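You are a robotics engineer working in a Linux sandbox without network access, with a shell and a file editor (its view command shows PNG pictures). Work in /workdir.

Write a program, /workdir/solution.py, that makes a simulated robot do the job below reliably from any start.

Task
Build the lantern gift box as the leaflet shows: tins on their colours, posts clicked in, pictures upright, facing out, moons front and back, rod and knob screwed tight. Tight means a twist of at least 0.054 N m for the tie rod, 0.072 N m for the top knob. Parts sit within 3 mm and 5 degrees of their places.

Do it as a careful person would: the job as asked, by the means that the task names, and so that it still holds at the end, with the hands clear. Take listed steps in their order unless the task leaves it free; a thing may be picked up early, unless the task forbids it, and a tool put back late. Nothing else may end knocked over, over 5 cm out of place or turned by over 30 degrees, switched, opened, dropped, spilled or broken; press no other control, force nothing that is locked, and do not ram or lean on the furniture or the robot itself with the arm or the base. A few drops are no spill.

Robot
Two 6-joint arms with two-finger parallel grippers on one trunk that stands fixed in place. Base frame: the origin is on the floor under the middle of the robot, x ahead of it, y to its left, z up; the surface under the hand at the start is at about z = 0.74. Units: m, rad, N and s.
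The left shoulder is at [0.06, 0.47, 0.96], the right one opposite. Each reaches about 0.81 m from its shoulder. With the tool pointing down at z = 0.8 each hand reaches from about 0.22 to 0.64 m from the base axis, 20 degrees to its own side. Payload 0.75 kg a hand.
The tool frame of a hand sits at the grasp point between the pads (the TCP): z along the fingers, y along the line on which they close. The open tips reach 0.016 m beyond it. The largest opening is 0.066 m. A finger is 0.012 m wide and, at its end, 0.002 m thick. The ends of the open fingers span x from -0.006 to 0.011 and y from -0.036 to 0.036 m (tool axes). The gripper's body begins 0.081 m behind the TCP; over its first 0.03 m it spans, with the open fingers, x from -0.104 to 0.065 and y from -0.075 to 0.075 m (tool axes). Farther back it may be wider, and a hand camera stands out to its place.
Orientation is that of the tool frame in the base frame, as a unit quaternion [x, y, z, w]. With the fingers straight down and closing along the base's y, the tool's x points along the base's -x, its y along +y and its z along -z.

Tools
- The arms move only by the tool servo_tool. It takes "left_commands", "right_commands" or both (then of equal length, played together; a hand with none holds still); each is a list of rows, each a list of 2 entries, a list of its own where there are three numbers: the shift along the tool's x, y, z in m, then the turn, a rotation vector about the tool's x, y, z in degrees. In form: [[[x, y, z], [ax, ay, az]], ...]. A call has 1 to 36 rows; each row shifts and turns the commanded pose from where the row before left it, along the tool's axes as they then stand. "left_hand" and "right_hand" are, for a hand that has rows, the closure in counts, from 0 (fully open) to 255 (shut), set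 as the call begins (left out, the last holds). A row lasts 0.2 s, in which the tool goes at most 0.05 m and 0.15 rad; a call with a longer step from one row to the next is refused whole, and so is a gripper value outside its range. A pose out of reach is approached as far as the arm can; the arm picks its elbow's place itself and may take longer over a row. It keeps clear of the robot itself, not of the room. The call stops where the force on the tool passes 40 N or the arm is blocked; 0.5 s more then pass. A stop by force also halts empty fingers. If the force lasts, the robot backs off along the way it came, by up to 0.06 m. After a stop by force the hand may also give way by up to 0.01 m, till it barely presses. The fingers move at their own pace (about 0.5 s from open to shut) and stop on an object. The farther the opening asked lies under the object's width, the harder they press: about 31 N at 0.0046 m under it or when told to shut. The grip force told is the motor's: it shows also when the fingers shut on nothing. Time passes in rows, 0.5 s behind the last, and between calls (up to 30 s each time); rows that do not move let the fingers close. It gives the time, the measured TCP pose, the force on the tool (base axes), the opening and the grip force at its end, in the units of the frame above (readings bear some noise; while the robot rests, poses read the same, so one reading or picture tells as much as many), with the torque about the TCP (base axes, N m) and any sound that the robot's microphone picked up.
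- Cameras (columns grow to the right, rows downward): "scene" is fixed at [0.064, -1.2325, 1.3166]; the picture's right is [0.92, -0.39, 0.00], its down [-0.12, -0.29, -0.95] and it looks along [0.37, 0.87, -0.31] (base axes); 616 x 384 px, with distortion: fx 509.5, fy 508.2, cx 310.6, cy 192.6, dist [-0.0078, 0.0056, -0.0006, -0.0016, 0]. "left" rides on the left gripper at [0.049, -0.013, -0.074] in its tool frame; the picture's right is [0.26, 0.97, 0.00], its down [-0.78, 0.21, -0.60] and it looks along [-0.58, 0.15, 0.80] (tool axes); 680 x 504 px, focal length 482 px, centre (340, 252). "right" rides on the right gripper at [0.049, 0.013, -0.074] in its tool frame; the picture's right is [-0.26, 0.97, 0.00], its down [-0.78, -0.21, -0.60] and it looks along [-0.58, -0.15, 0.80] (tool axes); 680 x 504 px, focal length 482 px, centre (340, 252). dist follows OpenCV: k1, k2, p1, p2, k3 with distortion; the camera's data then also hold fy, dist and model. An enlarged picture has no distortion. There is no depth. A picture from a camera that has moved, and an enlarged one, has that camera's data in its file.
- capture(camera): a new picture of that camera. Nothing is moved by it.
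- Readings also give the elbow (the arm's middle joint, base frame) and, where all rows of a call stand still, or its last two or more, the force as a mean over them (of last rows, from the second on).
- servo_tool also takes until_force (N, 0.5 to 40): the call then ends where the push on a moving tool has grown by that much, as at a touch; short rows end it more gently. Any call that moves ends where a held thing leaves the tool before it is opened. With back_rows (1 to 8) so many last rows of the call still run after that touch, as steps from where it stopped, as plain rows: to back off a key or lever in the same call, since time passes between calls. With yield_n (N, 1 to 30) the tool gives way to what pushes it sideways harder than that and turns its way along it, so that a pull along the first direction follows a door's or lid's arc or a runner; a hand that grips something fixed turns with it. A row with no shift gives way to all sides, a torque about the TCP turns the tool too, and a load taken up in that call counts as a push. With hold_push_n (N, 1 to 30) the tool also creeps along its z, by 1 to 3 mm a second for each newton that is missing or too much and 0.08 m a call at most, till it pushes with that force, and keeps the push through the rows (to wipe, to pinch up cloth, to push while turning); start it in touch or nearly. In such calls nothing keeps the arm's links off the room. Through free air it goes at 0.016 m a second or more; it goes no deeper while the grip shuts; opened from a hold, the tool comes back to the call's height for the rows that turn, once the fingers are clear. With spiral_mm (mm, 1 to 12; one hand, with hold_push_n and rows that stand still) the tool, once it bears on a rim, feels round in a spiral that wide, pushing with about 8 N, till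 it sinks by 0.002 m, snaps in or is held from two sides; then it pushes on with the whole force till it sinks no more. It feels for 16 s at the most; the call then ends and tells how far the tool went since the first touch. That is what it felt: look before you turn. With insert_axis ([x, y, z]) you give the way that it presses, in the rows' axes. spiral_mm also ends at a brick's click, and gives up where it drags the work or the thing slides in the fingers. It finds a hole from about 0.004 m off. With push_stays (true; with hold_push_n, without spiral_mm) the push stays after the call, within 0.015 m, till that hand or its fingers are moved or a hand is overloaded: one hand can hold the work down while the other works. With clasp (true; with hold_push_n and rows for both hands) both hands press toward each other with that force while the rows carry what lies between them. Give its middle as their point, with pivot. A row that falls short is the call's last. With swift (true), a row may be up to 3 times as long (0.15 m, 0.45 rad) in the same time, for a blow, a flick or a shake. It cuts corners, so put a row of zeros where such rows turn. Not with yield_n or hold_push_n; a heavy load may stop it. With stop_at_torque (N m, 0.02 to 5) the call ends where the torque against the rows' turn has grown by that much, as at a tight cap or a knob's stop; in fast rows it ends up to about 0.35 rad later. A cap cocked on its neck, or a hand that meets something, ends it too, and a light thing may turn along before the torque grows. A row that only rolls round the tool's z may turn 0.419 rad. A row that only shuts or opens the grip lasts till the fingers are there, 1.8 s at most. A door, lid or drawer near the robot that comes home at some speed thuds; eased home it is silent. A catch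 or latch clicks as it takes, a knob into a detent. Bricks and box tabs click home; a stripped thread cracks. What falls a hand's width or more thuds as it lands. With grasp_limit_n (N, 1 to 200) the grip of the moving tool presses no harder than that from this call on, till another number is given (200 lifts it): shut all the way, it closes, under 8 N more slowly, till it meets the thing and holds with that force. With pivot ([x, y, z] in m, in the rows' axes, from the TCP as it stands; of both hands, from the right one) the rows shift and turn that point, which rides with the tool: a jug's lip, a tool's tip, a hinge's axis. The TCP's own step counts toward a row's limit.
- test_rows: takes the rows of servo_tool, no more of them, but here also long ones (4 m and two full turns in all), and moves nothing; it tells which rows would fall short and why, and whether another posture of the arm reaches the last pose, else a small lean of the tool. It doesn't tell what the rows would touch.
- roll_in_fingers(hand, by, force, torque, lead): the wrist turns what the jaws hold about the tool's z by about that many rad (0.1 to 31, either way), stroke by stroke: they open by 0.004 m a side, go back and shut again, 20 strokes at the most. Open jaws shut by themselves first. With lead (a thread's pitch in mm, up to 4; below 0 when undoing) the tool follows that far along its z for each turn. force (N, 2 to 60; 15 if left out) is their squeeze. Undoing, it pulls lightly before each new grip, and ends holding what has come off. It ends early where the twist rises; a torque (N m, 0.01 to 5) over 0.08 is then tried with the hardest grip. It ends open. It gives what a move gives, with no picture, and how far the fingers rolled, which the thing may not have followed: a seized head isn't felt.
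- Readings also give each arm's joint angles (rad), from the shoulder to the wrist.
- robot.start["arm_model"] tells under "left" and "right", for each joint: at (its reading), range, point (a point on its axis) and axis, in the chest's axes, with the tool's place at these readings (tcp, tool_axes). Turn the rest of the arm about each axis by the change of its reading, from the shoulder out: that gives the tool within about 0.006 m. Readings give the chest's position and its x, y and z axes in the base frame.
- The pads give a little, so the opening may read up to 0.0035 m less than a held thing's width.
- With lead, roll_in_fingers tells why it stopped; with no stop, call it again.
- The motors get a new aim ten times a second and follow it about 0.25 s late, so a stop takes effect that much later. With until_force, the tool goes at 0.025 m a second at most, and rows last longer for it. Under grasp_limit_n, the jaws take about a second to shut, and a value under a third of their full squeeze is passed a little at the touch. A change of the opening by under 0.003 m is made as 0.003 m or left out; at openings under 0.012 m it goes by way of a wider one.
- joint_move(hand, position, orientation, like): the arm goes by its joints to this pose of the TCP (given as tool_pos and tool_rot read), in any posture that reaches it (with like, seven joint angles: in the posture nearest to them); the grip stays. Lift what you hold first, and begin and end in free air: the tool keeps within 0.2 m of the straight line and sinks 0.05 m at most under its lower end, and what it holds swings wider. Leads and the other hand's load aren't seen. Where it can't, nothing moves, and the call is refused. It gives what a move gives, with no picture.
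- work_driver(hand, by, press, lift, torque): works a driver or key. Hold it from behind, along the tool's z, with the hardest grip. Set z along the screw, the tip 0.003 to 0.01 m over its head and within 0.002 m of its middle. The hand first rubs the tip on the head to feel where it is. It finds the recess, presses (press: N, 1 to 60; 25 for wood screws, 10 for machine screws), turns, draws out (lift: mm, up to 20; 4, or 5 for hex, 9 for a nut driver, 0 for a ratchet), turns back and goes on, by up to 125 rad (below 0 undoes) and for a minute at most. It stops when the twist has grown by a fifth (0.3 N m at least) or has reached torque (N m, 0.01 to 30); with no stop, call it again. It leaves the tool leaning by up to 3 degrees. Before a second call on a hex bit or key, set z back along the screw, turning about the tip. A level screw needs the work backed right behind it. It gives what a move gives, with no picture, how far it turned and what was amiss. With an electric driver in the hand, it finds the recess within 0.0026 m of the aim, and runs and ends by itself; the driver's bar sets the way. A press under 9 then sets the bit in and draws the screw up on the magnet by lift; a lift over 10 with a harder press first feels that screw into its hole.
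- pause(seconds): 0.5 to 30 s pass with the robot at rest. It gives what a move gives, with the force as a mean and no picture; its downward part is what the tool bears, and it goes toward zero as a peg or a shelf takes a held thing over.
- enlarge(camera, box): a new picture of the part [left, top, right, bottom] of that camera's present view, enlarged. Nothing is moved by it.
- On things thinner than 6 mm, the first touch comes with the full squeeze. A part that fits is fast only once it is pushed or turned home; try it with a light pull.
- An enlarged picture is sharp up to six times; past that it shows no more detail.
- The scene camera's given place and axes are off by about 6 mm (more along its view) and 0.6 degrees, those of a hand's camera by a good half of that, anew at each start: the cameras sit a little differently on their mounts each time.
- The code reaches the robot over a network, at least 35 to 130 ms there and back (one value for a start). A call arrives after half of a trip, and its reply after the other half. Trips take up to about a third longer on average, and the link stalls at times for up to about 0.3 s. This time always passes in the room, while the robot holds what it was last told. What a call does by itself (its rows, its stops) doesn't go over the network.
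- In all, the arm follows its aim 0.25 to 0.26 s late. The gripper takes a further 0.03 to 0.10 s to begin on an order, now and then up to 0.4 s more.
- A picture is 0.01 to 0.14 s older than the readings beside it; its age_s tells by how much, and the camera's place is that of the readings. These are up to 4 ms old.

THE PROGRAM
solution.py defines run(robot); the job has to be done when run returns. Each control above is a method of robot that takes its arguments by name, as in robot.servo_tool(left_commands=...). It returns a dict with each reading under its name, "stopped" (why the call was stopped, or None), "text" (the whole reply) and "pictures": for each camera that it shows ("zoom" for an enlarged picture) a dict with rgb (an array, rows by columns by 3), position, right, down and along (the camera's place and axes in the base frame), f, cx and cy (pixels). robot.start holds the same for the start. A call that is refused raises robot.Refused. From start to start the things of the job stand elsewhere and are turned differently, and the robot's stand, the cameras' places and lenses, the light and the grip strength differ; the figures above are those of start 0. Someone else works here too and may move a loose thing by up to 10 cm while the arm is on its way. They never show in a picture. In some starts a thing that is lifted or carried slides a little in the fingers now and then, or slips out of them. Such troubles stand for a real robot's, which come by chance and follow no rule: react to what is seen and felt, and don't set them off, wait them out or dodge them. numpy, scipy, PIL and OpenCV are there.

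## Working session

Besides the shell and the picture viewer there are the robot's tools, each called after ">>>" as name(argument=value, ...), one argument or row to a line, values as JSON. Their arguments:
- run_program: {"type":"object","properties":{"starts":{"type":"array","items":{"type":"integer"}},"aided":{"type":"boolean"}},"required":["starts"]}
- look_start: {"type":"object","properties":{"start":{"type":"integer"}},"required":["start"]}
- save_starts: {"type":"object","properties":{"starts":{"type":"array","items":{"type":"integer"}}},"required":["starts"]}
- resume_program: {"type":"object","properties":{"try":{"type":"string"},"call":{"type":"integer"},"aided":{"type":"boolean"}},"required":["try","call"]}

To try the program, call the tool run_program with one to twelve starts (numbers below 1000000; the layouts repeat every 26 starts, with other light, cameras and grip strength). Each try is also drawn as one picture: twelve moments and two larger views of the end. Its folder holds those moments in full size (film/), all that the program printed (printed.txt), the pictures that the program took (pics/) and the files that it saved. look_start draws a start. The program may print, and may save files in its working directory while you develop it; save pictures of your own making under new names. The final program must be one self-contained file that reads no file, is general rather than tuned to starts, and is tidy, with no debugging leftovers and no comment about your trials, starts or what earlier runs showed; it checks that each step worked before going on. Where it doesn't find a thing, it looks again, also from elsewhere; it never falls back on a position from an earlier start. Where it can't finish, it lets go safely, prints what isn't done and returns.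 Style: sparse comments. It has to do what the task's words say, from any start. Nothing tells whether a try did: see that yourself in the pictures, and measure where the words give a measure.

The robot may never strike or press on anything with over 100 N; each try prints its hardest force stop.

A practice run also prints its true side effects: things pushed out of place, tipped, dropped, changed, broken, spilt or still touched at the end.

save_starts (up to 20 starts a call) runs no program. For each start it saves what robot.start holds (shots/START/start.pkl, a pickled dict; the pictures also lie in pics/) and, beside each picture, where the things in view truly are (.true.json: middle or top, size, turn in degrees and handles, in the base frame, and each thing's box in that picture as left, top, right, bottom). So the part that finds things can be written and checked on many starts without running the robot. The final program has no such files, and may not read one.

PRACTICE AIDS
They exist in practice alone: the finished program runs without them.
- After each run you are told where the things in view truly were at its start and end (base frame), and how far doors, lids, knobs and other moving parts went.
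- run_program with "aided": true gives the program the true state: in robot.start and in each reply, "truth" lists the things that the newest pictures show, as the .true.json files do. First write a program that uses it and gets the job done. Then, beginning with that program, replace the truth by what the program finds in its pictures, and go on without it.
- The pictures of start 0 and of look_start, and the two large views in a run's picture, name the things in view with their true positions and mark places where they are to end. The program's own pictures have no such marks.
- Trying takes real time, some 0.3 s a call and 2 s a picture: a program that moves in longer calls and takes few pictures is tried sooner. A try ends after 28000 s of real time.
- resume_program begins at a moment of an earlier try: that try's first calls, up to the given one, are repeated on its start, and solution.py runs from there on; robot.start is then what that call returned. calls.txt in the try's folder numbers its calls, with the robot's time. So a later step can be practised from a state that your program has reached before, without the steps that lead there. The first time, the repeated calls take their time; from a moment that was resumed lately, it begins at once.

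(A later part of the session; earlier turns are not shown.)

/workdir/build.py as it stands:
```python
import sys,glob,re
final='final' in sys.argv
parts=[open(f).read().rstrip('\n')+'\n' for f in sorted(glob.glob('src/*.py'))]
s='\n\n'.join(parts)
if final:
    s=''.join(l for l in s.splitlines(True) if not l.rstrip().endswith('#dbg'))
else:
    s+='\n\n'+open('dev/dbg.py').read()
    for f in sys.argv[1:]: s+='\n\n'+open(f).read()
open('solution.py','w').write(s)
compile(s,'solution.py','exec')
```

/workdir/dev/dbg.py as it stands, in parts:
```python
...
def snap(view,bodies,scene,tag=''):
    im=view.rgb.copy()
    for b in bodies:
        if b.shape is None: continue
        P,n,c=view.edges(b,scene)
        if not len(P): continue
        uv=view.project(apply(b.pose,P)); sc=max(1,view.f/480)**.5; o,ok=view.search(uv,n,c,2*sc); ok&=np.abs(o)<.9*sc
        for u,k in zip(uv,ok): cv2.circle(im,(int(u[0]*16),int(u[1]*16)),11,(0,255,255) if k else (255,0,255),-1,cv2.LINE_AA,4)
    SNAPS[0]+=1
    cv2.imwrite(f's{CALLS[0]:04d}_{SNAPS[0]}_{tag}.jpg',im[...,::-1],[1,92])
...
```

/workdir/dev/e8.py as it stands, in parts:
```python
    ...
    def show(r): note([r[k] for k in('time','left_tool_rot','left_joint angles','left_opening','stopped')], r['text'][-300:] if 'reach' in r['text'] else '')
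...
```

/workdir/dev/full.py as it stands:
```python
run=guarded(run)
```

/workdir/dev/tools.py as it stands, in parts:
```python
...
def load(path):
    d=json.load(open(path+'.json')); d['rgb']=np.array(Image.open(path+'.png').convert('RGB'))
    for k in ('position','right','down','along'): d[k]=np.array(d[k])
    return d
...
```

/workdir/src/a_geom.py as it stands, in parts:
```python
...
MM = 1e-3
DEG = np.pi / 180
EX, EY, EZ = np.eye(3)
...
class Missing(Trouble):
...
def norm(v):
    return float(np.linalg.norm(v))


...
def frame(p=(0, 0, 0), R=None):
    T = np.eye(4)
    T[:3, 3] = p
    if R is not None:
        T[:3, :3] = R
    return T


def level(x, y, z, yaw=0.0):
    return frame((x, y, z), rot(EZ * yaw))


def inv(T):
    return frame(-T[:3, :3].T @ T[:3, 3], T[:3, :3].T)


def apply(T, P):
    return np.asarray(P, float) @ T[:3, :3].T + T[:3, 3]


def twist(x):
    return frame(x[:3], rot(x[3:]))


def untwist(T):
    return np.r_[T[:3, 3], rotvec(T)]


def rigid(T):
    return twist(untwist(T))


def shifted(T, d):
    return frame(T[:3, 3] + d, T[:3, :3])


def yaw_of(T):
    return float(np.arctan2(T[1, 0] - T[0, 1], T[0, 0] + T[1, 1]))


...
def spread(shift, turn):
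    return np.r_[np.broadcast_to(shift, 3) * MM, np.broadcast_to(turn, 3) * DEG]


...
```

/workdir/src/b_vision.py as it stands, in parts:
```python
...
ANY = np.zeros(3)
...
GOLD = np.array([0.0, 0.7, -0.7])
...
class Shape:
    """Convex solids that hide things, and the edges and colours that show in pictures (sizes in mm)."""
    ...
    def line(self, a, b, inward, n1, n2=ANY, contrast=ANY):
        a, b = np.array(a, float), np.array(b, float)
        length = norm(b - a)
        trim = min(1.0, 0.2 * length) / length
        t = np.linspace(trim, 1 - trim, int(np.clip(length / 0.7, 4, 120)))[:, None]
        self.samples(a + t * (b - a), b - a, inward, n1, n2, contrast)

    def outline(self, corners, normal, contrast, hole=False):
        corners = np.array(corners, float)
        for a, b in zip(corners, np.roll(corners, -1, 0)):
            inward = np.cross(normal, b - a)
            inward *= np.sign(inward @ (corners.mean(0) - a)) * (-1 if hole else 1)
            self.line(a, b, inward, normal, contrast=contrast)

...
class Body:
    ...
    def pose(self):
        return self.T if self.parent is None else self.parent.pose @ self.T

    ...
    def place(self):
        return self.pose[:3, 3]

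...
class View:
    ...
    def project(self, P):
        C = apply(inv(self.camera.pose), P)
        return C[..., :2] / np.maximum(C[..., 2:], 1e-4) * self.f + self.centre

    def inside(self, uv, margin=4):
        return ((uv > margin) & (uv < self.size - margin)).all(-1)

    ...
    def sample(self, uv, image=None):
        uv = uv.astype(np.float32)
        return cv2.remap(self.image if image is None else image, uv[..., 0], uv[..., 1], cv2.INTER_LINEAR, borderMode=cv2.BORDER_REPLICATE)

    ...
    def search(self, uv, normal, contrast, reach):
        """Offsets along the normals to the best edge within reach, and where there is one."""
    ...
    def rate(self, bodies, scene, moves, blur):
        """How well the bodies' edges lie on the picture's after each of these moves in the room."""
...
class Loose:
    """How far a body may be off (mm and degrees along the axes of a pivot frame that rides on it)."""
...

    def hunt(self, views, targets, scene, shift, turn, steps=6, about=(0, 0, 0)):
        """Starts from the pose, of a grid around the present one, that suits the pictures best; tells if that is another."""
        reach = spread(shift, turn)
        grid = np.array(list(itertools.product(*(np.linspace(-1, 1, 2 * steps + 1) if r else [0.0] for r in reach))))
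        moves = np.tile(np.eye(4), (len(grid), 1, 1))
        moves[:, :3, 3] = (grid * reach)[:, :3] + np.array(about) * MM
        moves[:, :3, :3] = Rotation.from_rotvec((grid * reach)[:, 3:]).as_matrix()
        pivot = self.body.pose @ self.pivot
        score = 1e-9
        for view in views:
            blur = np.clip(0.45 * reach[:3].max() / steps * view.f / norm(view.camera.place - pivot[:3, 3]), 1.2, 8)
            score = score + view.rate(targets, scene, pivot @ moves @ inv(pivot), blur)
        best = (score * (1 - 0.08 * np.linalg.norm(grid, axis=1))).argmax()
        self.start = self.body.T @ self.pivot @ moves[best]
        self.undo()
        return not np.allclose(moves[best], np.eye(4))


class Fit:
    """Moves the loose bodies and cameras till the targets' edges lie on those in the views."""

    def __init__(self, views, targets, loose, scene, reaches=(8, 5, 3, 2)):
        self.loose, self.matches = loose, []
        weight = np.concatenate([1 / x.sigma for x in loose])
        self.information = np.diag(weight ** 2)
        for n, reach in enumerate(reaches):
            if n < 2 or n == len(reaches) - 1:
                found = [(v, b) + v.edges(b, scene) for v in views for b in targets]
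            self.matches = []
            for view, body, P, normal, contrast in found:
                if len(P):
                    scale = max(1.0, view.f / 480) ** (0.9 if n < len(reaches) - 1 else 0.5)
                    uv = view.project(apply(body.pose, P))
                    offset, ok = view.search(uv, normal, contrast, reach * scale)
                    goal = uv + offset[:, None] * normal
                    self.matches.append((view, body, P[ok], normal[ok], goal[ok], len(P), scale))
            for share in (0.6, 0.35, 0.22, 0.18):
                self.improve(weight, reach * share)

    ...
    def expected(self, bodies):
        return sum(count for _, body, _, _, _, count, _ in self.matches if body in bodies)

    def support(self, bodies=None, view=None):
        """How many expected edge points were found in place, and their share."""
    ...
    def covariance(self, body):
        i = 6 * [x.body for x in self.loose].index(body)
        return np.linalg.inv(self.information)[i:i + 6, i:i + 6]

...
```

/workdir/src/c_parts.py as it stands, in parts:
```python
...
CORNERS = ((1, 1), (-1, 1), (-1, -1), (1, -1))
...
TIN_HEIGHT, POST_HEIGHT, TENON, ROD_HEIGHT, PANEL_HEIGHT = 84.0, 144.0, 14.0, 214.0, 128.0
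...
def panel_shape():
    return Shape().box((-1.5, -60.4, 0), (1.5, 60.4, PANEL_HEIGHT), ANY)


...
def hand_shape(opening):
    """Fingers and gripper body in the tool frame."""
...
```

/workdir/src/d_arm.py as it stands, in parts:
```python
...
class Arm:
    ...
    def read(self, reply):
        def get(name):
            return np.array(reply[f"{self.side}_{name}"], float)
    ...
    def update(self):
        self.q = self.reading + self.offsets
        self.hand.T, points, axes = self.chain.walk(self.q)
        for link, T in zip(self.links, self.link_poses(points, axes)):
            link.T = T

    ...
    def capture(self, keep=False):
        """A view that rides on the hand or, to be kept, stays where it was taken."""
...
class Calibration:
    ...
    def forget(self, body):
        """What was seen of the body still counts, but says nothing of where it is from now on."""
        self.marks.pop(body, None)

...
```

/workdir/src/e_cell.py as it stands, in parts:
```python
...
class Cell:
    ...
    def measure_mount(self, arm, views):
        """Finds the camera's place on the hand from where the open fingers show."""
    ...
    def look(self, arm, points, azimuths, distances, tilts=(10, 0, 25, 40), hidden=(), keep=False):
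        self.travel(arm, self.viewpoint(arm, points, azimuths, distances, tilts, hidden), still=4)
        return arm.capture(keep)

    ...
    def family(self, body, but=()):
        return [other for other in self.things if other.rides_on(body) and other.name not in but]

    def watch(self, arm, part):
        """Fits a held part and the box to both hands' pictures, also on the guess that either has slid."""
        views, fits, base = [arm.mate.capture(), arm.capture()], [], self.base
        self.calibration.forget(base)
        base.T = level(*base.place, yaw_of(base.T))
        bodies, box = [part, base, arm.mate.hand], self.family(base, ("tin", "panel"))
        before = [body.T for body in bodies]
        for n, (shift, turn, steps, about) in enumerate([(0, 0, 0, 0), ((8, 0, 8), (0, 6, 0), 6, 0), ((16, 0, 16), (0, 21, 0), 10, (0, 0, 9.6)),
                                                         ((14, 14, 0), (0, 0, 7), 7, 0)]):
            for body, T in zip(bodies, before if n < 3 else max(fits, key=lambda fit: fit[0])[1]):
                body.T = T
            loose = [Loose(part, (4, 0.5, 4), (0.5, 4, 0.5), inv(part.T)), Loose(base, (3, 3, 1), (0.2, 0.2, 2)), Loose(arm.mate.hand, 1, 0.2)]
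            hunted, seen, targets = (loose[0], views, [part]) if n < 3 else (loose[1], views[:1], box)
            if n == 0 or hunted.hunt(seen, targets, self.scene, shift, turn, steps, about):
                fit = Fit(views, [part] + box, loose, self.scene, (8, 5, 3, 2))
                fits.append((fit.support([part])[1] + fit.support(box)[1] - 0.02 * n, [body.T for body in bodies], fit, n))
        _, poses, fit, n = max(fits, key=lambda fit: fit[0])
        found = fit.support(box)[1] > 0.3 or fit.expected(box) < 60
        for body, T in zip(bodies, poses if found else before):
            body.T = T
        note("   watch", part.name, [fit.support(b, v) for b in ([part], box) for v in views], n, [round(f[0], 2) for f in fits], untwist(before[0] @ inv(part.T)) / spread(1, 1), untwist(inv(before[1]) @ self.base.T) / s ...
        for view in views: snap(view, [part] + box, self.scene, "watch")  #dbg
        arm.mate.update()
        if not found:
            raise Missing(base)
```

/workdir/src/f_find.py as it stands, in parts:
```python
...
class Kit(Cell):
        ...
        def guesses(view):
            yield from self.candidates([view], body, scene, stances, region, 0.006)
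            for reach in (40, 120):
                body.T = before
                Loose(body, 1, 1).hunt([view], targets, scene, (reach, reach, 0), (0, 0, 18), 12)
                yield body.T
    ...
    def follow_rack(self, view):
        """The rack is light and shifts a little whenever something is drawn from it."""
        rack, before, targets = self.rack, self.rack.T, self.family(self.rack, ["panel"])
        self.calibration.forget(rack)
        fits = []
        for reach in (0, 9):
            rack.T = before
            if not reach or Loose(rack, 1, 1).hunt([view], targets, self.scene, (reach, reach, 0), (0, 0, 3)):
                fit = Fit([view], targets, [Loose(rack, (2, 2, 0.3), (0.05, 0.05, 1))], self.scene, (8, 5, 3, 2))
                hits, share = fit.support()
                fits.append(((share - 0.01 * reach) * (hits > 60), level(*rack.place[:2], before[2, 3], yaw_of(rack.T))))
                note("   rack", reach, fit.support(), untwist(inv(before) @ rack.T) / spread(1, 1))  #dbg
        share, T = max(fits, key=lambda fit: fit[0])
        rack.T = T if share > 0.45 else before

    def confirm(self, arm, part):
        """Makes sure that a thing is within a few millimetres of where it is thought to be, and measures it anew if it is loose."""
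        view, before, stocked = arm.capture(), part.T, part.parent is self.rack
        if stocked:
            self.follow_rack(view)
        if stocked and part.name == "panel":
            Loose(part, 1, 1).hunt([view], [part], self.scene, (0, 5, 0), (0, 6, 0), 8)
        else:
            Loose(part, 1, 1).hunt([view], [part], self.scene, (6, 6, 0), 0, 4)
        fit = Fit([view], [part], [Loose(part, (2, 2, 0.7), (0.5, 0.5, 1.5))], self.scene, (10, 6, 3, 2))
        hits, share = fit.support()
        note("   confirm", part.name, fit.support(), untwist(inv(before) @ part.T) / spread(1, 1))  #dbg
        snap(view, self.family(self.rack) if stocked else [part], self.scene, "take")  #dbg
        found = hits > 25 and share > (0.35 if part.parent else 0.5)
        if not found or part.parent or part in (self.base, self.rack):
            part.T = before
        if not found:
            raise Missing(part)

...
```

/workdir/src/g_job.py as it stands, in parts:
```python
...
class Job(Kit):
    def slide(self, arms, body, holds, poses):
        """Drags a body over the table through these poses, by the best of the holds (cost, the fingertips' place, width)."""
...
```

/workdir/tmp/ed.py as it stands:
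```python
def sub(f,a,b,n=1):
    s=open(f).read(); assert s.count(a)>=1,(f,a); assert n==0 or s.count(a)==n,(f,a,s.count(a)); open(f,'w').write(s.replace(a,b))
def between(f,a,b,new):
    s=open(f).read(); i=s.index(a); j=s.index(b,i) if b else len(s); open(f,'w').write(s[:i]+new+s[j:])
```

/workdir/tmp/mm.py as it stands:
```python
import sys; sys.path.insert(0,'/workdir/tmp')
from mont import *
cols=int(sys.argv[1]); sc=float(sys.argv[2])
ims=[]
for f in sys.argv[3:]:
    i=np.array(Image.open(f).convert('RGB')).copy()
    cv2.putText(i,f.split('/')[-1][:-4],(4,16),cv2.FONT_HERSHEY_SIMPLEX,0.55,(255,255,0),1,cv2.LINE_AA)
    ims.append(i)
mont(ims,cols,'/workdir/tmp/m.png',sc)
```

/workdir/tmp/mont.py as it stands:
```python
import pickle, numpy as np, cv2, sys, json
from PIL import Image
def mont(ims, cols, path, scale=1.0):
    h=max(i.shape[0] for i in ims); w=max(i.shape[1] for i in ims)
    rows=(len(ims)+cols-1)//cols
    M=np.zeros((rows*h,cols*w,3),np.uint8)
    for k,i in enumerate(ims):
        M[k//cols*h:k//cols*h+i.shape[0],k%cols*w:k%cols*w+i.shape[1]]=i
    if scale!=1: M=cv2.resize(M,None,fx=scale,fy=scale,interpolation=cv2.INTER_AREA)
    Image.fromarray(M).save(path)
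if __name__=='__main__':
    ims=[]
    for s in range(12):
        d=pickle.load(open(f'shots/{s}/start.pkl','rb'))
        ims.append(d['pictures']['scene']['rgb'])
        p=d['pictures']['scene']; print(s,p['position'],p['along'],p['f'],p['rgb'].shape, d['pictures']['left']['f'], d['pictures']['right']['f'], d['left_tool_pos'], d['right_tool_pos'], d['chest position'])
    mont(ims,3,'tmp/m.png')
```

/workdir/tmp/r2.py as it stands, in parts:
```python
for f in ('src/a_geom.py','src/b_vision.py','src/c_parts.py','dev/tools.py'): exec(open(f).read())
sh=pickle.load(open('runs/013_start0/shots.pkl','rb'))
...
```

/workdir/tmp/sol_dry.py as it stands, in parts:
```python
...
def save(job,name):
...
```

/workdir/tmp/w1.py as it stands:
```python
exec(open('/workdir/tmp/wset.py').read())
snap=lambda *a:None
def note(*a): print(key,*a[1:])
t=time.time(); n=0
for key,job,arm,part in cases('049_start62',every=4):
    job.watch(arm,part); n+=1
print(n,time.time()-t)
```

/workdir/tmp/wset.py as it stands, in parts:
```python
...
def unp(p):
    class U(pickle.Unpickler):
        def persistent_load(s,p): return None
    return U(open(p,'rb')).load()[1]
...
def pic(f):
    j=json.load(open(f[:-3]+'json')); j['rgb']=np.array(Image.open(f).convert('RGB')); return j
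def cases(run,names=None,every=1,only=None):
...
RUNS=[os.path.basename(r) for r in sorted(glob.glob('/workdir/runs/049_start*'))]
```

View /workdir/tmp/m.png

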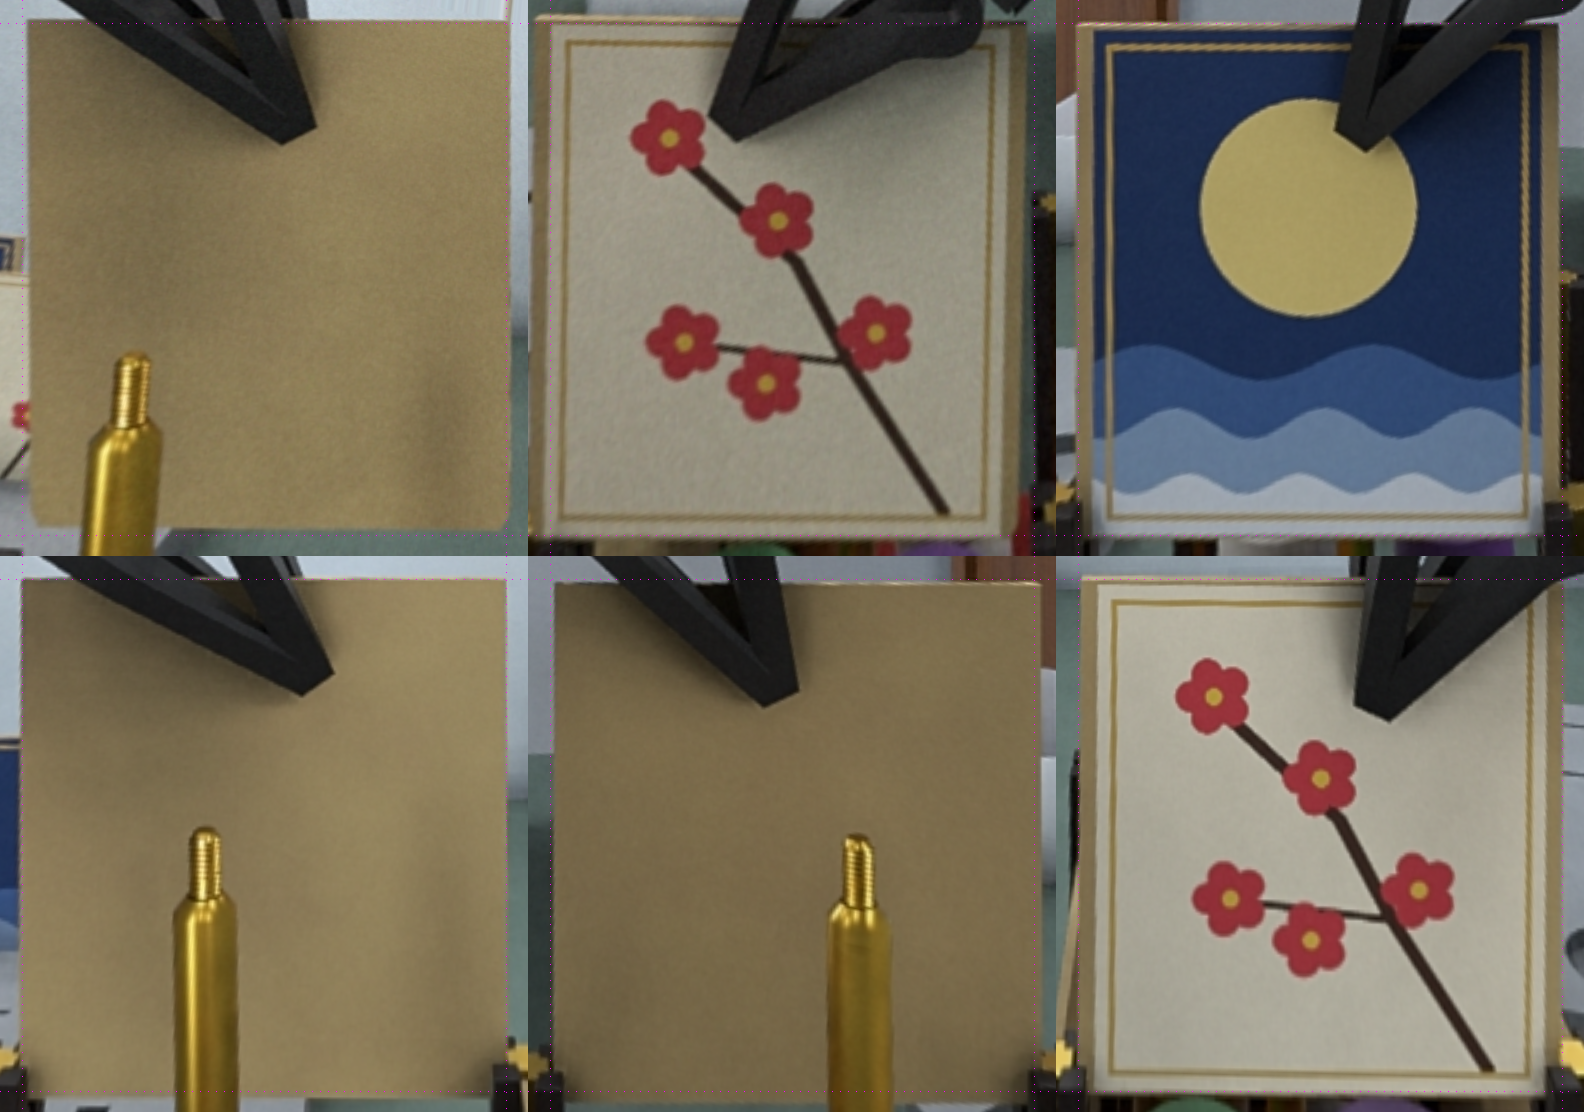

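```bash
cd /workdir && python - <<'EOF'
import json,glob
seen={}
for f in glob.glob('shots/7/pics/*.true.json'):
    d=json.load(open(f)); d=d if isinstance(d,list) else d.get('things',d)
    for t in d: seen.setdefault(t['name'],[]).append((t['centre'],t.get('size'),t.get('yaw')))
for k,v in seen.items(): print(k,v[0])
EOF
cat > tmp/w3.py <<'EOF'
exec(open('/workdir/tmp/wset.py').read())
snap=lambda *a:None
def note(*a): pass
out=[]
for run in ('049_start62','049_start59','049_start51'):
  for key,job,arm,part in cases(run,['post'],every=1):
    job.watch(arm,part); v=arm.mate.capture()
    for tin in job.tins:
        e=apply(inv(tin.pose),v.camera.place); a0=np.arctan2(e[1],e[0])
        a,z=np.meshgrid(a0+np.arange(-70,70,1.5)*DEG,np.arange(0,95,.2)[::-1])
        P=apply(tin.pose,np.stack([20*np.cos(a),20*np.sin(a),z],-1)*MM)
        im=v.sample(v.project(P),v.rgb).copy()
        for Z in (21.2,23.4,63.3,65.5,84): im[int(round((94.8-Z)*5)),::6]=(255,0,255)
        out.append(im)
    break
Image.fromarray(np.hstack(out)).resize((1500,634)).save('/workdir/tmp/m.png')
EOF
python tmp/w3.py
```

```text
lantern base ([0.556, -0.121, 0.76], [0.17, 0.17, 0.041], -3.0)
tea tin ([0.451, 0.116, 0.799], [0.04, 0.04, 0.084], -87.0)
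moon panel ([0.601, 0.225, 0.815], [0.121, 0.003, 0.128], -87.0)
blossom panel ([0.607, 0.089, 0.815], [0.121, 0.003, 0.128], -87.0)
large roof ([0.624, -0.365, 0.775], [0.188, 0.188, 0.052], -84.0)
small roof ([0.451, -0.34, 0.766], [0.108, 0.108, 0.035], -84.0)
corner post ([0.521, 0.205, 0.825], [0.018, 0.018, 0.144], -87.0)
tie rod ([0.519, 0.257, 0.852], [0.012, 0.012, 0.214], -87.0)
```

View /workdir/tmp/m.png

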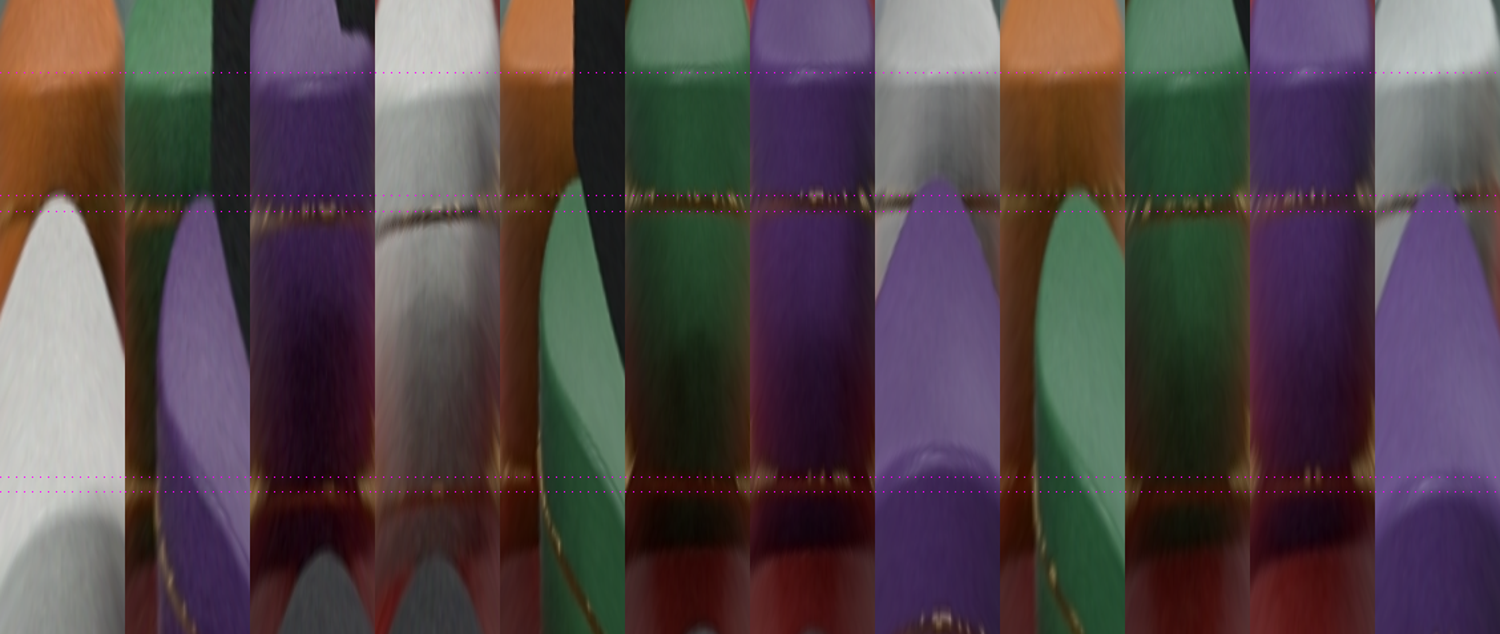

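```bash
cd /workdir && cat > tmp/e50.py <<'EOF'
exec(open('tmp/ed.py').read())
B='src/b_vision.py'
between(B,'    def hunt(self, views','class Fit:','''    def guesses(self, views, targets, scene, shift, turn, steps=6, count=1):
        """The body's poses, of a grid around the present one, that suit the pictures best and lie well apart."""
        reach = spread(shift, turn)
        grid = np.array(list(itertools.product(*(np.linspace(-1, 1, 2 * steps + 1) if r else [0.0] for r in reach))))
        moves = np.tile(np.eye(4), (len(grid), 1, 1))
        moves[:, :3, 3] = (grid * reach)[:, :3]
        moves[:, :3, :3] = Rotation.from_rotvec((grid * reach)[:, 3:]).as_matrix()
        pivot = self.body.pose @ self.pivot
        score, poses = 1e-9, []
        for view in views:
            blur = np.clip(0.45 * reach[:3].max() / steps * view.f / norm(view.camera.place - pivot[:3, 3]), 1.2, 8)
            score = score + view.rate(targets, scene, pivot @ moves @ inv(pivot), blur)
        score = score * (1 - 0.08 * np.linalg.norm(grid, axis=1))
        for _ in range(count):
            poses.append(rigid(self.body.T @ self.pivot @ moves[score.argmax()] @ inv(self.pivot)))
            score[np.abs(grid - grid[score.argmax()]).max(1) < 2.5 / steps] = 0
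        return poses

    def hunt(self, *arguments):
        self.body.T, = self.guesses(*arguments)

    def best_fit(self, views, targets, scene, starts, reaches=(8, 5, 3, 2)):
        """Fits the body from each of these poses, and leaves it where most of its edges are found and few are missed."""
        fits = []
        for n, self.body.T in enumerate(starts):
            self.start = self.body.T @ self.pivot
            fit = Fit(views, targets, [self], scene, reaches)
            hits, share = fit.support()
            fits.append(((hits - 0.35 * (fit.expected(targets) - hits)) - 0.04 * hits * (n > 0), hits, share, self.body.T))
        _, hits, share, self.body.T = max(fits, key=lambda fit: fit[0])
        self.fits = [(round(f[0]), round(f[2], 2)) for f in fits]  #dbg
        return hits, share


''')
sub(B,'''                    scale = max(1.0, view.f / 480) ** (0.9 if n < len(reaches) - 1 else 0.5)
                    uv = view.project(apply(body.pose, P))
                    offset, ok = view.search(uv, normal, contrast, reach * scale)
                    goal = uv + offset[:, None] * normal
                    self.matches.append((view, body, P[ok], normal[ok], goal[ok], len(P), scale))
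''','''                    points = apply(body.pose, P)
                    uv, scale = view.project(points), view.nearness(points)
                    offset, ok = view.search(uv, normal * scale[:, None], contrast, reach)
                    goal = uv + (offset * scale)[:, None] * normal
                    self.matches.append((view, body, P[ok], normal[ok], goal[ok], len(P), scale[ok]))
''')
sub(B,'''    def inside(self, uv''','''    def nearness(self, P):
        """How many times larger than usual these points, and the model's flaws, show."""
        return np.clip(0.24 / np.linalg.norm(P - self.camera.place, axis=-1), 1, 4)

    def inside(self, uv''')
C='src/c_parts.py'
sub(C,'''    return Shape().box((-1.5, -60.4, 0), (1.5, 60.4, PANEL_HEIGHT), ANY)
''','''    S = Shape().box((-1.5, -60.4, 0), (1.5, 60.4, PANEL_HEIGHT), ANY)
    for half, margin, hole in ((53, 4.5, False), (51.3, 6.2, True)):
        S.outline([(-1.5, a * half, margin if b < 0 else PANEL_HEIGHT - margin) for a, b in CORNERS], -EX, GOLD, hole)
    for s in (-1, 1):
        S.line((-1.5, 56.3 * s, 2), (-1.5, 56.3 * s, PANEL_HEIGHT - 2), EY * s, -EX, contrast=GOLD)
    return S
''')
F='src/f_find.py'
between(F,'''        fits = []
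        for reach in (0, 9):''','    def confirm(','''        loose = Loose(rack, (2, 2, 0.3), (0.05, 0.05, 1))
        hits, share = loose.best_fit([view], targets, self.scene, [before] + loose.guesses([view], targets, self.scene, (9, 9, 0), (0, 0, 3)))
        note("   rack", loose.fits, hits, untwist(inv(before) @ rack.T) / spread(1, 1))  #dbg
        rack.T = level(*rack.place[:2], before[2, 3], yaw_of(rack.T)) if hits > 60 and share > 0.45 else before

''')
E='src/e_cell.py'
between(E,'    def watch(self',None,'''    def watch(self, arm, part):
        """Fits a held part and the box to both hands' pictures, also on the guess that either has slid."""
        views, base, scene = [arm.mate.capture(), arm.capture()], self.base, self.scene
        self.calibration.forget(base)
        base.T = level(*base.place, yaw_of(base.T))
        box, before = self.family(base, ("tin", "panel")), (part.T, base.T)

        def looseness():
            return [Loose(part, (4, 0.8, 4), (1.2, 4, 0.8), inv(part.T) @ frame(EZ * 0.008)),
                    Loose(base, (3, 3, 1), (0.2, 0.2, 2)), Loose(arm.mate.hand, 1, 0.2)]
        in_hand, on_table, _ = looseness()
        on_table.best_fit(views[:1], box, scene, [base.T] + on_table.guesses(views[:1], box, scene, (14, 14, 0), (0, 0, 7), 7))
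        starts = [part.T] + in_hand.guesses(views, [part], scene, (7, 0, 7), (0, 6, 0), 6, 2)
        part.T = shifted(part.T, arm.pose[2, :3] * -0.008)
        starts += in_hand.guesses(views, [part], scene, (16, 0, 16), (0, 20, 0), 10, 3)
        in_hand.best_fit(views, [part], scene, starts)
        fit = Fit(views, [part] + box, looseness(), scene, (5, 3, 2))
        self.stats = [fit.support([part], v) for v in views], fit.support([part]), fit.support(box), in_hand.fits  #dbg
        note("   watch", part.name, [fit.support(b, v) for b in ([part], box) for v in views], in_hand.fits, untwist(before[0] @ inv(part.T)) / spread(1, 1), untwist(inv(before[1]) @ self.base.T) / spread(1, 1))  #dbg
        for view in views: snap(view, [part] + box, self.scene, "watch")  #dbg
        arm.mate.update()
        if fit.support(box)[1] < 0.3 and fit.expected(box) > 60:
            part.T, base.T = before
            raise Missing(base)
''')
sub('dev/dbg.py',"sc=max(1,view.f/480)**.5; o,ok=view.search(uv,n,c,2*sc); ok&=np.abs(o)<.9*sc","sc=view.nearness(apply(b.pose,P)); o,ok=view.search(uv,n*sc[:,None],c,2); ok&=np.abs(o)<.9")
EOF
python tmp/e50.py && python build.py dev/aided.py dev/full.py && python tmp/w1.py 2>&1 | sed -E 's/(\.[0-9]{2})[0-9]+/\1/g; s/  +/ /g' | cut -c1-260
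```

```text
('049_start62', 109) tin [(67, 0.56), (220, 0.74), (217, 0.89), (140, 1.0)] [(177, 0.57), (135, 0.51), (125, 0.5), (169, 0.57), (55, 0.37), (135, 0.51)] [-0.12 -3.38 0.72 -1.18 0.66 0. ] [-0.1 -0.03 -0.11 -0.09 0.19 -0.03]
('049_start62', 166) tin [(47, 0.62), (288, 0.88), (56, 0.7), (137, 0.98)] [(130, 0.5), (88, 0.44), (90, 0.44), (98, 0.46), (92, 0.44), (123, 0.5)] [ 0.33 -3.59 2.43 -1.31 1.14 0.03] [ 0.01 0.01 -0.03 -0.03 0.11 -0. ]
('049_start62', 241) post [(5, 0.07), (95, 0.42), (237, 0.89), (156, 0.82)] [(26, 0.33), (16, 0.3), (11, 0.29), (10, 0.29), (6, 0.28), (17, 0.3)] [ 5.23 0.06 0.04 0.28 0.08 -0.03] [-0.07 0.03 0.15 0.01 0.32 -0.02]
('049_start62', 314) post [(98, 0.77), (235, 0.86), (154, 0.69), (36, 0.92)] [(292, 0.8), (277, 0.8), (-39, 0.21), (112, 0.46), (113, 0.46), (45, 0.35)] [ 0.5 -3.36 4.14 -1.09 -0.13 -1.09] [-0.16 1.26 -0.36 0.03 -0. -0.07]
('049_start62', 385) rod [(110, 0.82), (71, 0.43), (728, 0.71), (2, 0.00)] [(98, 0.51), (90, 0.5), (98, 0.52), (106, 0.54), (91, 0.48), (48, 0.4)] [ 0.53 -1.88 -4.07 0.2 1.85 0.02] [-0.75 -0.33 -0.89 0.02 0.23 -0.05]
('049_start62', 406) rod [(102, 0.79), (76, 0.47), (753, 0.73), (7, 0.03)] [(105, 0.54), (116, 0.58), (106, 0.56), (103, 0.52), (46, 0.39), (113, 0.57)] [ 0.86 -1.07 -1.07 -1.03 1.87 -0. ] [-0.15 -0.49 -0.21 -0. 0.14 -0.08]
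('049_start62', 602) panel [(537, 0.70), (92, 0.73), (380, 0.61), (74, 0.27)] [(204, 0.45), (508, 0.71), (378, 0.62), (502, 0.7), (279, 0.52), (407, 0.62)] [-0.55 0.05 -6.95 -1.13 -2.57 -0.93] [-0.44 -4.19 0.28 0.13 0.02 -0.25]
('049_start62', 646) panel [(165, 0.76), (101, 0.82), (528, 0.84), (81, 0.24)] [(73, 0.43), (213, 0.75), (186, 0.68), (165, 0.64), (111, 0.52), (120, 0.53)] [ 0.16 0.14 -5.78 -0.51 -7.48 -1.23] [ 0.21 -3.22 1.04 -0.13 0.34 0.08]
Traceback (most recent call last):
 File "/workdir/tmp/w1.py", line 6, in <module>
 job.watch(arm,part); n+=1
 ~~~~~~~~~^^^^^^^^^^
 File "/workdir/solution.py", line 1312, in watch
 raise Missing(base)
Missing: the base isn't where it was
```

```bash
cd /workdir && for f in runs/049_start*; do echo "$f $(grep -h " mount" $f/log.txt | sed -E 's/(\.[0-9]{2})[0-9]+/\1/g; s/  +/ /g' | tr '\n' ';' | sed 's/mount//g')"; done | cut -c1-330; cat > tmp/w4.py <<'EOF'
exec(open('/workdir/tmp/wset.py').read())
for r in RUNS:
    f=sorted(glob.glob('/workdir/runs/'+r+'/step*.pkl'),key=os.path.getmtime)[-1]; job=unp(f)
    print(r,*[(untwist(inv(a.mount)@a.camera.T)/spread(1,1),untwist(inv(job.calibration.mounts[a][0])@a.camera.T)/spread(1,1)) for a in job.arms[:1]],job.left.offsets/DEG,np.round(np.sort(job.calibration.misses)[-3:]))
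EOF
python tmp/w4.py | sed 's/array//g; s/  */ /g'
```

```text
runs/049_start29 [3]  left [ 4.41 3.39 4.42 0.08 0.37 -0.47] (104, 0.61);[11]  left [ 2.66 4.27 1.2 0.12 0.89 -0.75] (487, 0.59);[16]  right [ 0.78 -0.92 3.09 0.11 0.14 -0.05] (169, 0.97);[24]  right [ 0.67 -0.9 3.06 0.11 0.19 -0.05] (836, 0.97);
runs/049_start40 [3]  left [ 1.25 1.8 -2.5 -0.01 0.06 0.27] (162, 0.99);[11]  left [ 1.15 1.8 -2.5 -0.01 0.12 0.27] (786, 0.97);[16]  right [ 3.13 0.53 1.5 0.14 0.02 -0.06] (162, 0.99);[24]  right [ 3.25 0.52 1.5 0.13 -0.05 -0.07] (797, 0.97);
runs/049_start50 [3]  left [1.61 0.41 1.65 0.03 0.32 0.55] (163, 0.97);[11]  left [1.42 0.39 1.67 0.02 0.43 0.57] (814, 0.98);[16]  right [ 4.23 1.38 -2.11 -0.04 -0.13 -0.11] (160, 0.96);[24]  right [ 4.25 1.35 -2.11 -0.06 -0.14 -0.12] (803, 0.97);
runs/049_start51 [3]  left [-1.12 -0.1 6.37 -0.06 0.19 -0.44] (177, 1.0);[11]  left [-1.29 -0.19 6.41 -0.12 0.29 -0.44] (864, 0.98);[16]  right [ 4.14 3.96 0.91 0.16 -0.13 0.04] (164, 1.0);[24]  right [ 4.18 3.93 0.89 0.13 -0.15 0.04] (778, 0.95);
runs/049_start56 [3]  left [-0.55 1.1 1.84 0.24 0.18 -0.01] (166, 0.97);[11]  left [-0.73 1.09 1.88 0.25 0.28 0.01] (843, 0.98);[16]  right [-0.76 0.66 1.27 0.29 -0.17 -0.21] (160, 0.96);[24]  right [-0.77 0.71 1.25 0.31 -0.17 -0.23] (830, 0.98);
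runs/049_start57 [3]  left [ 0.85 3.94 -1.99 -0.27 -0.03 -0.03] (156, 0.98);[11]  left [ 0.84 3.87 -1.99 -0.31 -0.03 -0.04] (760, 0.96);[16]  right [-3.7 2.15 3.12 -0.25 -0.35 0.01] (174, 0.98);[24]  right [-3.7 2.08 3.11 -0.31 -0.35 0.01] (831, 0.96);
runs/049_start59 [3]  left [-4.01 1.36 2.33 0.16 0.34 0.38] (166, 0.98);[11]  left [-4.3 1.32 2.41 0.16 0.51 0.41] (850, 0.98);[16]  right [ 0.11 -1.85 -5.79 -0.11 -0.06 -0.19] (149, 0.93);[24]  right [ 0.2 -1.92 -5.79 -0.15 -0.11 -0.19] (772, 0.97);
runs/049_start60 [3]  left [-5.06 3.68 4.53 0.04 0.39 -0.17] (170, 0.97);[11]  left [-5.45 3.56 4.62 -0.02 0.61 -0.13] (838, 0.95);[16]  right [ 2.14 -0.24 -1.12 -0.19 0.23 -0.27] (164, 1.0);[24]  right [ 1.98 -0.26 -1.17 -0.22 0.32 -0.27] (806, 0.97);
runs/049_start62 [3]  left [ 2.77 4.15 1.15 0.08 -0.36 0.78] (107, 0.64);[11]  left [ 3.91 4.14 1.24 0.05 -1.04 0.65] (665, 0.78);[16]  right [-0.51 -0.76 6.92 -0.03 -0.21 0.28] (170, 0.99);[24]  right [-0.53 -0.79 6.89 -0.07 -0.2 0.28] (838, 0.98);
runs/049_start63 [3]  left [-1.68 1.49 -5.52 0.19 0.09 -0.04] (166, 1.0);[11]  left [-1.72 1.54 -5.51 0.23 0.11 -0.03] (816, 0.98);[16]  right [ 0.11 3.03 0.94 0.32 -0.11 0.51] (162, 0.98);[24]  right [ 0.14 3.13 0.92 0.38 -0.13 0.5 ] (802, 0.97);
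runs/049_start67 [3]  left [-2.07 3.86 -3.64 0.02 -0.05 -0.03] (158, 0.95);[11]  left [-2.01 3.9 -3.66 0.04 -0.08 -0.03] (803, 0.97);[16]  right [-3.88 4.43 -6.39 0.09 0.01 0.12] (156, 0.99);[24]  right [-3.92 4.48 -6.4 0.11 0.04 0.11] (773, 0.98);
runs/049_start68 [3]  left [ 0.92 2.45 -0.92 0.25 0.08 -0.18] (158, 1.0);[11]  left [ 0.83 2.46 -0.91 0.27 0.14 -0.18] (774, 0.97);[16]  right [ 3.92 4.75 1.72 -0.2 -0.28 -0.33] (168, 1.0);[24]  right [ 4.02 4.69 1.71 -0.25 -0.34 -0.35] (820, 0.98);
049_start29 (([ 6.44, 2.23, 7.66, -0.19, -0.02, -0.12]), ([ 6.44, 2.23, 7.66, -0.19, -0.02, -0.12])) [-0.27 0.07 -0.21 2.13 1.33 2.1 ] [13. 17. 20.]
049_start40 (([ 1.04, 2.08, -2.53, 0.02, -0.11, 0.18]), ([-0.1 , 0.28, -0.03, 0.03, -0.23, -0.09])) [ 0.69 0.16 -0.04 -0.63 -1.67 -0.87] [15. 16. 20.]
049_start50 (([1.61, 0.44, 1.47, 0.09, 0.28, 0.5 ]), ([ 0.19, 0.05, -0.19, 0.07, -0.15, -0.07])) [ 0.65 -0.24 0.5 -2.67 -0.75 0.14] [ 5. 8. 28.]
049_start51 (([-1.04, -0.31, 6.27, -0.12, 0.11, -0.54]), ([ 0.26, -0.12, -0.14, -0. , -0.17, -0.1 ])) [-0.59 -0.31 0.34 2.19 0.86 -1.76] [12. 14. 17.]
049_start56 (([-0.56, 1.04, 1.67, 0.28, 0.17, -0.05]), ([ 0.17, -0.05, -0.21, 0.03, -0.12, -0.06])) [-1.25 -0.11 0.38 0.61 2.74 3.27] [13. 29. 30.]
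049_start57 (([ 0.74, 3.98, -2. , -0.26, -0.16, -0.09]), ([-0.1 , 0.1 , -0.01, 0.05, -0.13, -0.06])) [ 1.62 0.66 -0.75 -4.31 -0.24 3.19] [ 9. 10. 17.]
049_start59 (([-4.11, 1.27, 2.33, 0.22, 0.39, 0.35]), ([ 0.19, -0.06, -0.07, 0.07, -0.12, -0.06])) [-0.24 -0.11 0.23 -1.16 1.56 -0.82] [10. 21. 24.]
049_start60 (([-5.46, 3.56, 4.57, 0.01, 0.61, -0.13]), ([-0.01, -0. , -0.05, 0.03, -0. , 0. ])) [ 1.09 0.09 0.14 -0.91 -1.26 -0.64] [10. 10. 53.]
049_start62 (([ 3.74, 3.71, -0.45, -0.05, -0.93, 0.71]), ([-0.2 , -0.43, -1.68, -0.1 , 0.11, 0.06])) [-1.42 -0.43 -0.21 3.25 0.09 -0.47] [ 89. 130. 131.]
049_start63 (([-1.43, 1.12, -5.69, 0.19, -0.05, -0.12]), ([ 0.29, -0.42, -0.19, -0.03, -0.16, -0.1 ])) [ 0.61 0.05 -0.19 -0.49 -0.2 0.78] [ 7. 10. 14.]
049_start67 (([-1.94, 4. , -3.86, 0.09, -0.33, -0.13]), ([ 0.07, 0.1 , -0.21, 0.05, -0.24, -0.1 ])) [-0.11 0.05 -0.29 1.26 -0.88 -2.34] [14. 15. 16.]
049_start68 (([ 1.14, 2.4 , -0.86, 0.29, -0.01, -0.27]), ([ 0.31, -0.06, 0.05, 0.02, -0.15, -0.1 ])) [-0.34 -0.04 0.12 0.45 2.7 5.2 ] [16. 19. 29.]
```

```bash
cd /workdir && cat > tmp/e51.py <<'EOF'
exec(open('tmp/ed.py').read())
E='src/e_cell.py'
between(E,'        before, arm.camera.T = arm.camera.T, arm.mount','    def look(self','''        before, starts = arm.camera.T, []
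        for depth in (0, -0.005, 0.005, -0.01, 0.01):
            arm.camera.T = arm.mount @ frame(EZ * depth)
            shift = np.median([view.slide([arm.hand], [], 60)[0] for view in views], 0)
            starts.append(arm.camera.T @ frame(np.r_[-shift / views[0].f * (0.1 - depth), 0]))
        loose = Loose(arm.camera, (3.5, 3.5, 5), 0.35)
        loose.best_fit(views, [arm.hand], [], starts, (8, 5, 3, 2, 1.5))
        fit = Fit(views, [arm.hand], [loose], [], (1.5, 1))
        note("   mount", arm.side, untwist(inv(arm.mount) @ arm.camera.T) / spread(1, 1), fit.support(), loose.fits)  #dbg
        if fit.support()[1] > 0.85:
            self.calibration.mounts[arm] = arm.camera.T.copy(), fit.covariance(arm.camera) + np.diag(spread(0.3, 0.1) ** 2)
        else:
            arm.camera.T = before

''')
EOF
python tmp/e51.py && python build.py dev/aided.py dev/full.py && cat > tmp/w5.py <<'EOF'
exec(open('/workdir/tmp/wset.py').read())
def note(*a): print(r[-7:],*a[1:])
for r in RUNS:
    job=unp('/workdir/runs/'+r+'/step1.pkl')
    files=sorted((f for f in glob.glob('/workdir/runs/'+r+'/pics/*.png') if not os.path.basename(f).startswith('000_')),key=lambda f:int(os.path.basename(f).split('_')[0]))
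    for a in job.arms[:1+(r[-2:] in('29','59','67'))]:
        fs=[f for f in files if a.side in f]
        a.hand.shape=hand_shape(66)
        for k in (1,5): job.measure_mount(a,[View(pic(f),a.camera) for f in fs[:k]])
EOF
python tmp/w5.py 2>&1 | sed -E 's/(\.[0-9]{2})[0-9]+/\1/g; s/  +/ /g' | cut -c1-260
```

```text
start29 left [ 5.95 2.18 8.43 -0.05 0.05 -0.06] (155, 0.93) [(106, 0.73), (45, 0.48), (147, 0.93), (59, 0.57), (146, 0.93)]
start29 left [ 5.73 1.96 8.41 -0.2 0.17 -0.05] (795, 0.94) [(460, 0.67), (415, 0.65), (740, 0.94), (230, 0.49), (740, 0.94)]
start29 right [ 0.94 -1.07 3.17 0.03 0.05 -0.06] (177, 0.97) [(169, 0.97), (166, 0.97), (166, 0.97), (45, 0.49), (169, 0.97)]
start29 right [ 0.74 -1.04 3.14 0.04 0.15 -0.06] (843, 0.98) [(836, 0.98), (825, 0.98), (821, 0.98), (497, 0.73), (802, 0.98)]
start40 left [ 1.25 1.75 -2.44 -0.04 0.06 0.22] (157, 1.0) [(156, 1.0), (152, 1.0), (151, 1.0), (152, 1.0), (87, 0.64)]
start40 left [ 1.22 1.86 -2.46 0.03 0.08 0.25] (783, 0.98) [(780, 0.99), (747, 0.98), (747, 0.98), (747, 0.98), (769, 0.92)]
start50 left [ 2.04 0.26 1.69 -0.06 0.08 0.47] (169, 0.98) [(166, 0.99), (104, 0.76), (161, 0.99), (97, 0.74), (161, 0.99)]
start50 left [1.65 0.36 1.71 0.01 0.3 0.54] (852, 0.99) [(846, 1.0), (807, 1.0), (812, 1.0), (501, 0.75), (826, 1.0)]
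start51 left [-0.95 -0.03 6.42 -0. 0.1 -0.42] (176, 1.0) [(177, 1.0), (94, 0.71), (170, 1.0), (96, 0.71), (170, 1.0)]
start51 left [-1.15 -0.13 6.43 -0.07 0.21 -0.44] (866, 0.98) [(863, 0.99), (475, 0.71), (828, 0.99), (375, 0.65), (828, 0.99)]
start56 left [-0.43 0.83 1.87 0.07 0.1 -0.04] (166, 0.97) [(164, 0.97), (102, 0.75), (157, 0.97), (105, 0.76), (92, 0.66)]
start56 left [-0.56 1. 1.89 0.18 0.18 -0.01] (846, 0.99) [(851, 1.0), (516, 0.76), (817, 1.0), (506, 0.77), (644, 0.84)]
start57 left [ 0.73 4.06 -1.88 -0.16 0.03 -0.01] (160, 0.99) [(159, 1.0), (152, 1.0), (93, 0.67), (103, 0.77), (90, 0.66)]
start57 left [ 0.77 3.94 -1.94 -0.26 0. -0.03] (779, 0.98) [(778, 0.99), (742, 0.99), (658, 0.85), (747, 0.99), (757, 0.91)]
start59 left [-3.52 1.19 2.32 0.04 0.07 0.29] (169, 0.98) [(171, 0.98), (103, 0.75), (162, 0.98), (65, 0.6), (160, 0.98)]
start59 left [-4. 1.3 2.4 0.14 0.34 0.38] (876, 0.98) [(876, 0.98), (841, 0.98), (836, 0.98), (510, 0.74), (836, 0.98)]
start59 right [ 0.08 -1.94 -5.68 -0.14 -0.05 -0.17] (149, 0.92) [(144, 0.94), (139, 0.94), (49, 0.48), (141, 0.97), (50, 0.48)]
start59 right [ 0.16 -1.94 -5.73 -0.15 -0.09 -0.19] (796, 0.98) [(791, 0.98), (761, 0.98), (649, 0.82), (756, 0.98), (656, 0.82)]
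start60 left [-4.59 3.71 4.52 0.05 0.13 -0.21] (168, 0.98) [(168, 0.99), (115, 0.8), (161, 0.99), (92, 0.71), (136, 0.85)]
start60 left [-5.1 3.66 4.59 0.04 0.42 -0.16] (853, 0.98) [(863, 0.98), (519, 0.75), (827, 0.98), (388, 0.64), (827, 0.98)]
start62 left [-0.24 6.05 -6.95 -0.08 0.06 -0.1 ] (133, 0.87) [(66, 0.54), (120, 0.89), (95, 0.69), (120, 0.87), (98, 0.69)]
start62 left [-4.49 1.32 6.35 0.18 0.7 -1.12] (823, 0.90) [(666, 0.85), (695, 0.97), (756, 0.9), (690, 0.97), (759, 0.9)]
start63 left [-1.72 1.12 -5.44 -0.01 0.11 -0.04] (163, 1.0) [(164, 1.0), (157, 1.0), (107, 0.72), (156, 1.0), (105, 0.71)]
start63 left [-1.72 1.25 -5.47 0.07 0.12 -0. ] (791, 0.99) [(800, 1.0), (772, 1.0), (756, 0.92), (768, 1.0), (738, 0.91)]
start67 left [-2.36 3.71 -3.43 -0.02 0.09 -0. ] (157, 0.96) [(157, 0.96), (152, 0.96), (130, 0.86), (152, 0.96), (81, 0.63)]
start67 left [-2.12 3.83 -3.56 0.02 -0.03 -0.02] (803, 0.98) [(797, 0.98), (765, 0.98), (646, 0.85), (770, 0.98), (720, 0.9)]
start67 right [-3.85 4.27 -6.32 0.01 -0. 0.12] (158, 1.0) [(157, 1.0), (151, 1.0), (89, 0.69), (151, 1.0), (126, 0.81)]
start67 right [-3.88 4.39 -6.36 0.07 0.02 0.12] (777, 0.98) [(699, 0.87), (748, 0.99), (664, 0.87), (748, 0.99), (679, 0.85)]
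start68 left [ 0.88 2.18 -0.89 0.08 0.11 -0.19] (159, 1.0) [(158, 1.0), (151, 1.0), (153, 1.0), (58, 0.57), (90, 0.65)]
start68 left [ 0.84 2.35 -0.89 0.2 0.12 -0.19] (794, 0.99) [(794, 1.0), (762, 1.0), (762, 1.0), (477, 0.75), (717, 0.88)]
```

```bash
cd /workdir && cat > tmp/w6.py <<'EOF'
exec(open('/workdir/tmp/wset.py').read())
r='049_start62'
job=unp('/workdir/runs/'+r+'/step1.pkl')
files=sorted((f for f in glob.glob('/workdir/runs/'+r+'/pics/*left.png') if not os.path.basename(f).startswith('000_')),key=lambda f:int(os.path.basename(f).split('_')[0]))
a=job.left; a.hand.shape=hand_shape(66)
for x in ([-0.24,6.05,-6.95,-0.08,0.06,-0.1],[-4.49,1.32,6.35,0.18,0.7,-1.12]):
    a.camera.T=a.mount@twist(np.array(x)*spread(1,1)); V=[View(pic(f),a.camera) for f in files[:5]]
    fit=Fit(V,[a.hand],[Loose(a.camera,(3.5,3.5,5),.35)],[],(3,2,1.5)); print(fit.support(),untwist(inv(a.mount)@a.camera.T)/spread(1,1))
    snap(V[1],[a.hand],[],'m')
os.system('cd /workdir; python tmp/mm.py 2 1 %s/s*.jpg'%os.getcwd())
EOF
python tmp/w6.py
```

```text
(721, 0.9743243243243244) [-0.31  6.05 -7.03 -0.09  0.1  -0.11]
(808, 0.9027932960893855) [-5.46  1.09  6.47  0.03  1.26 -1.11]
```

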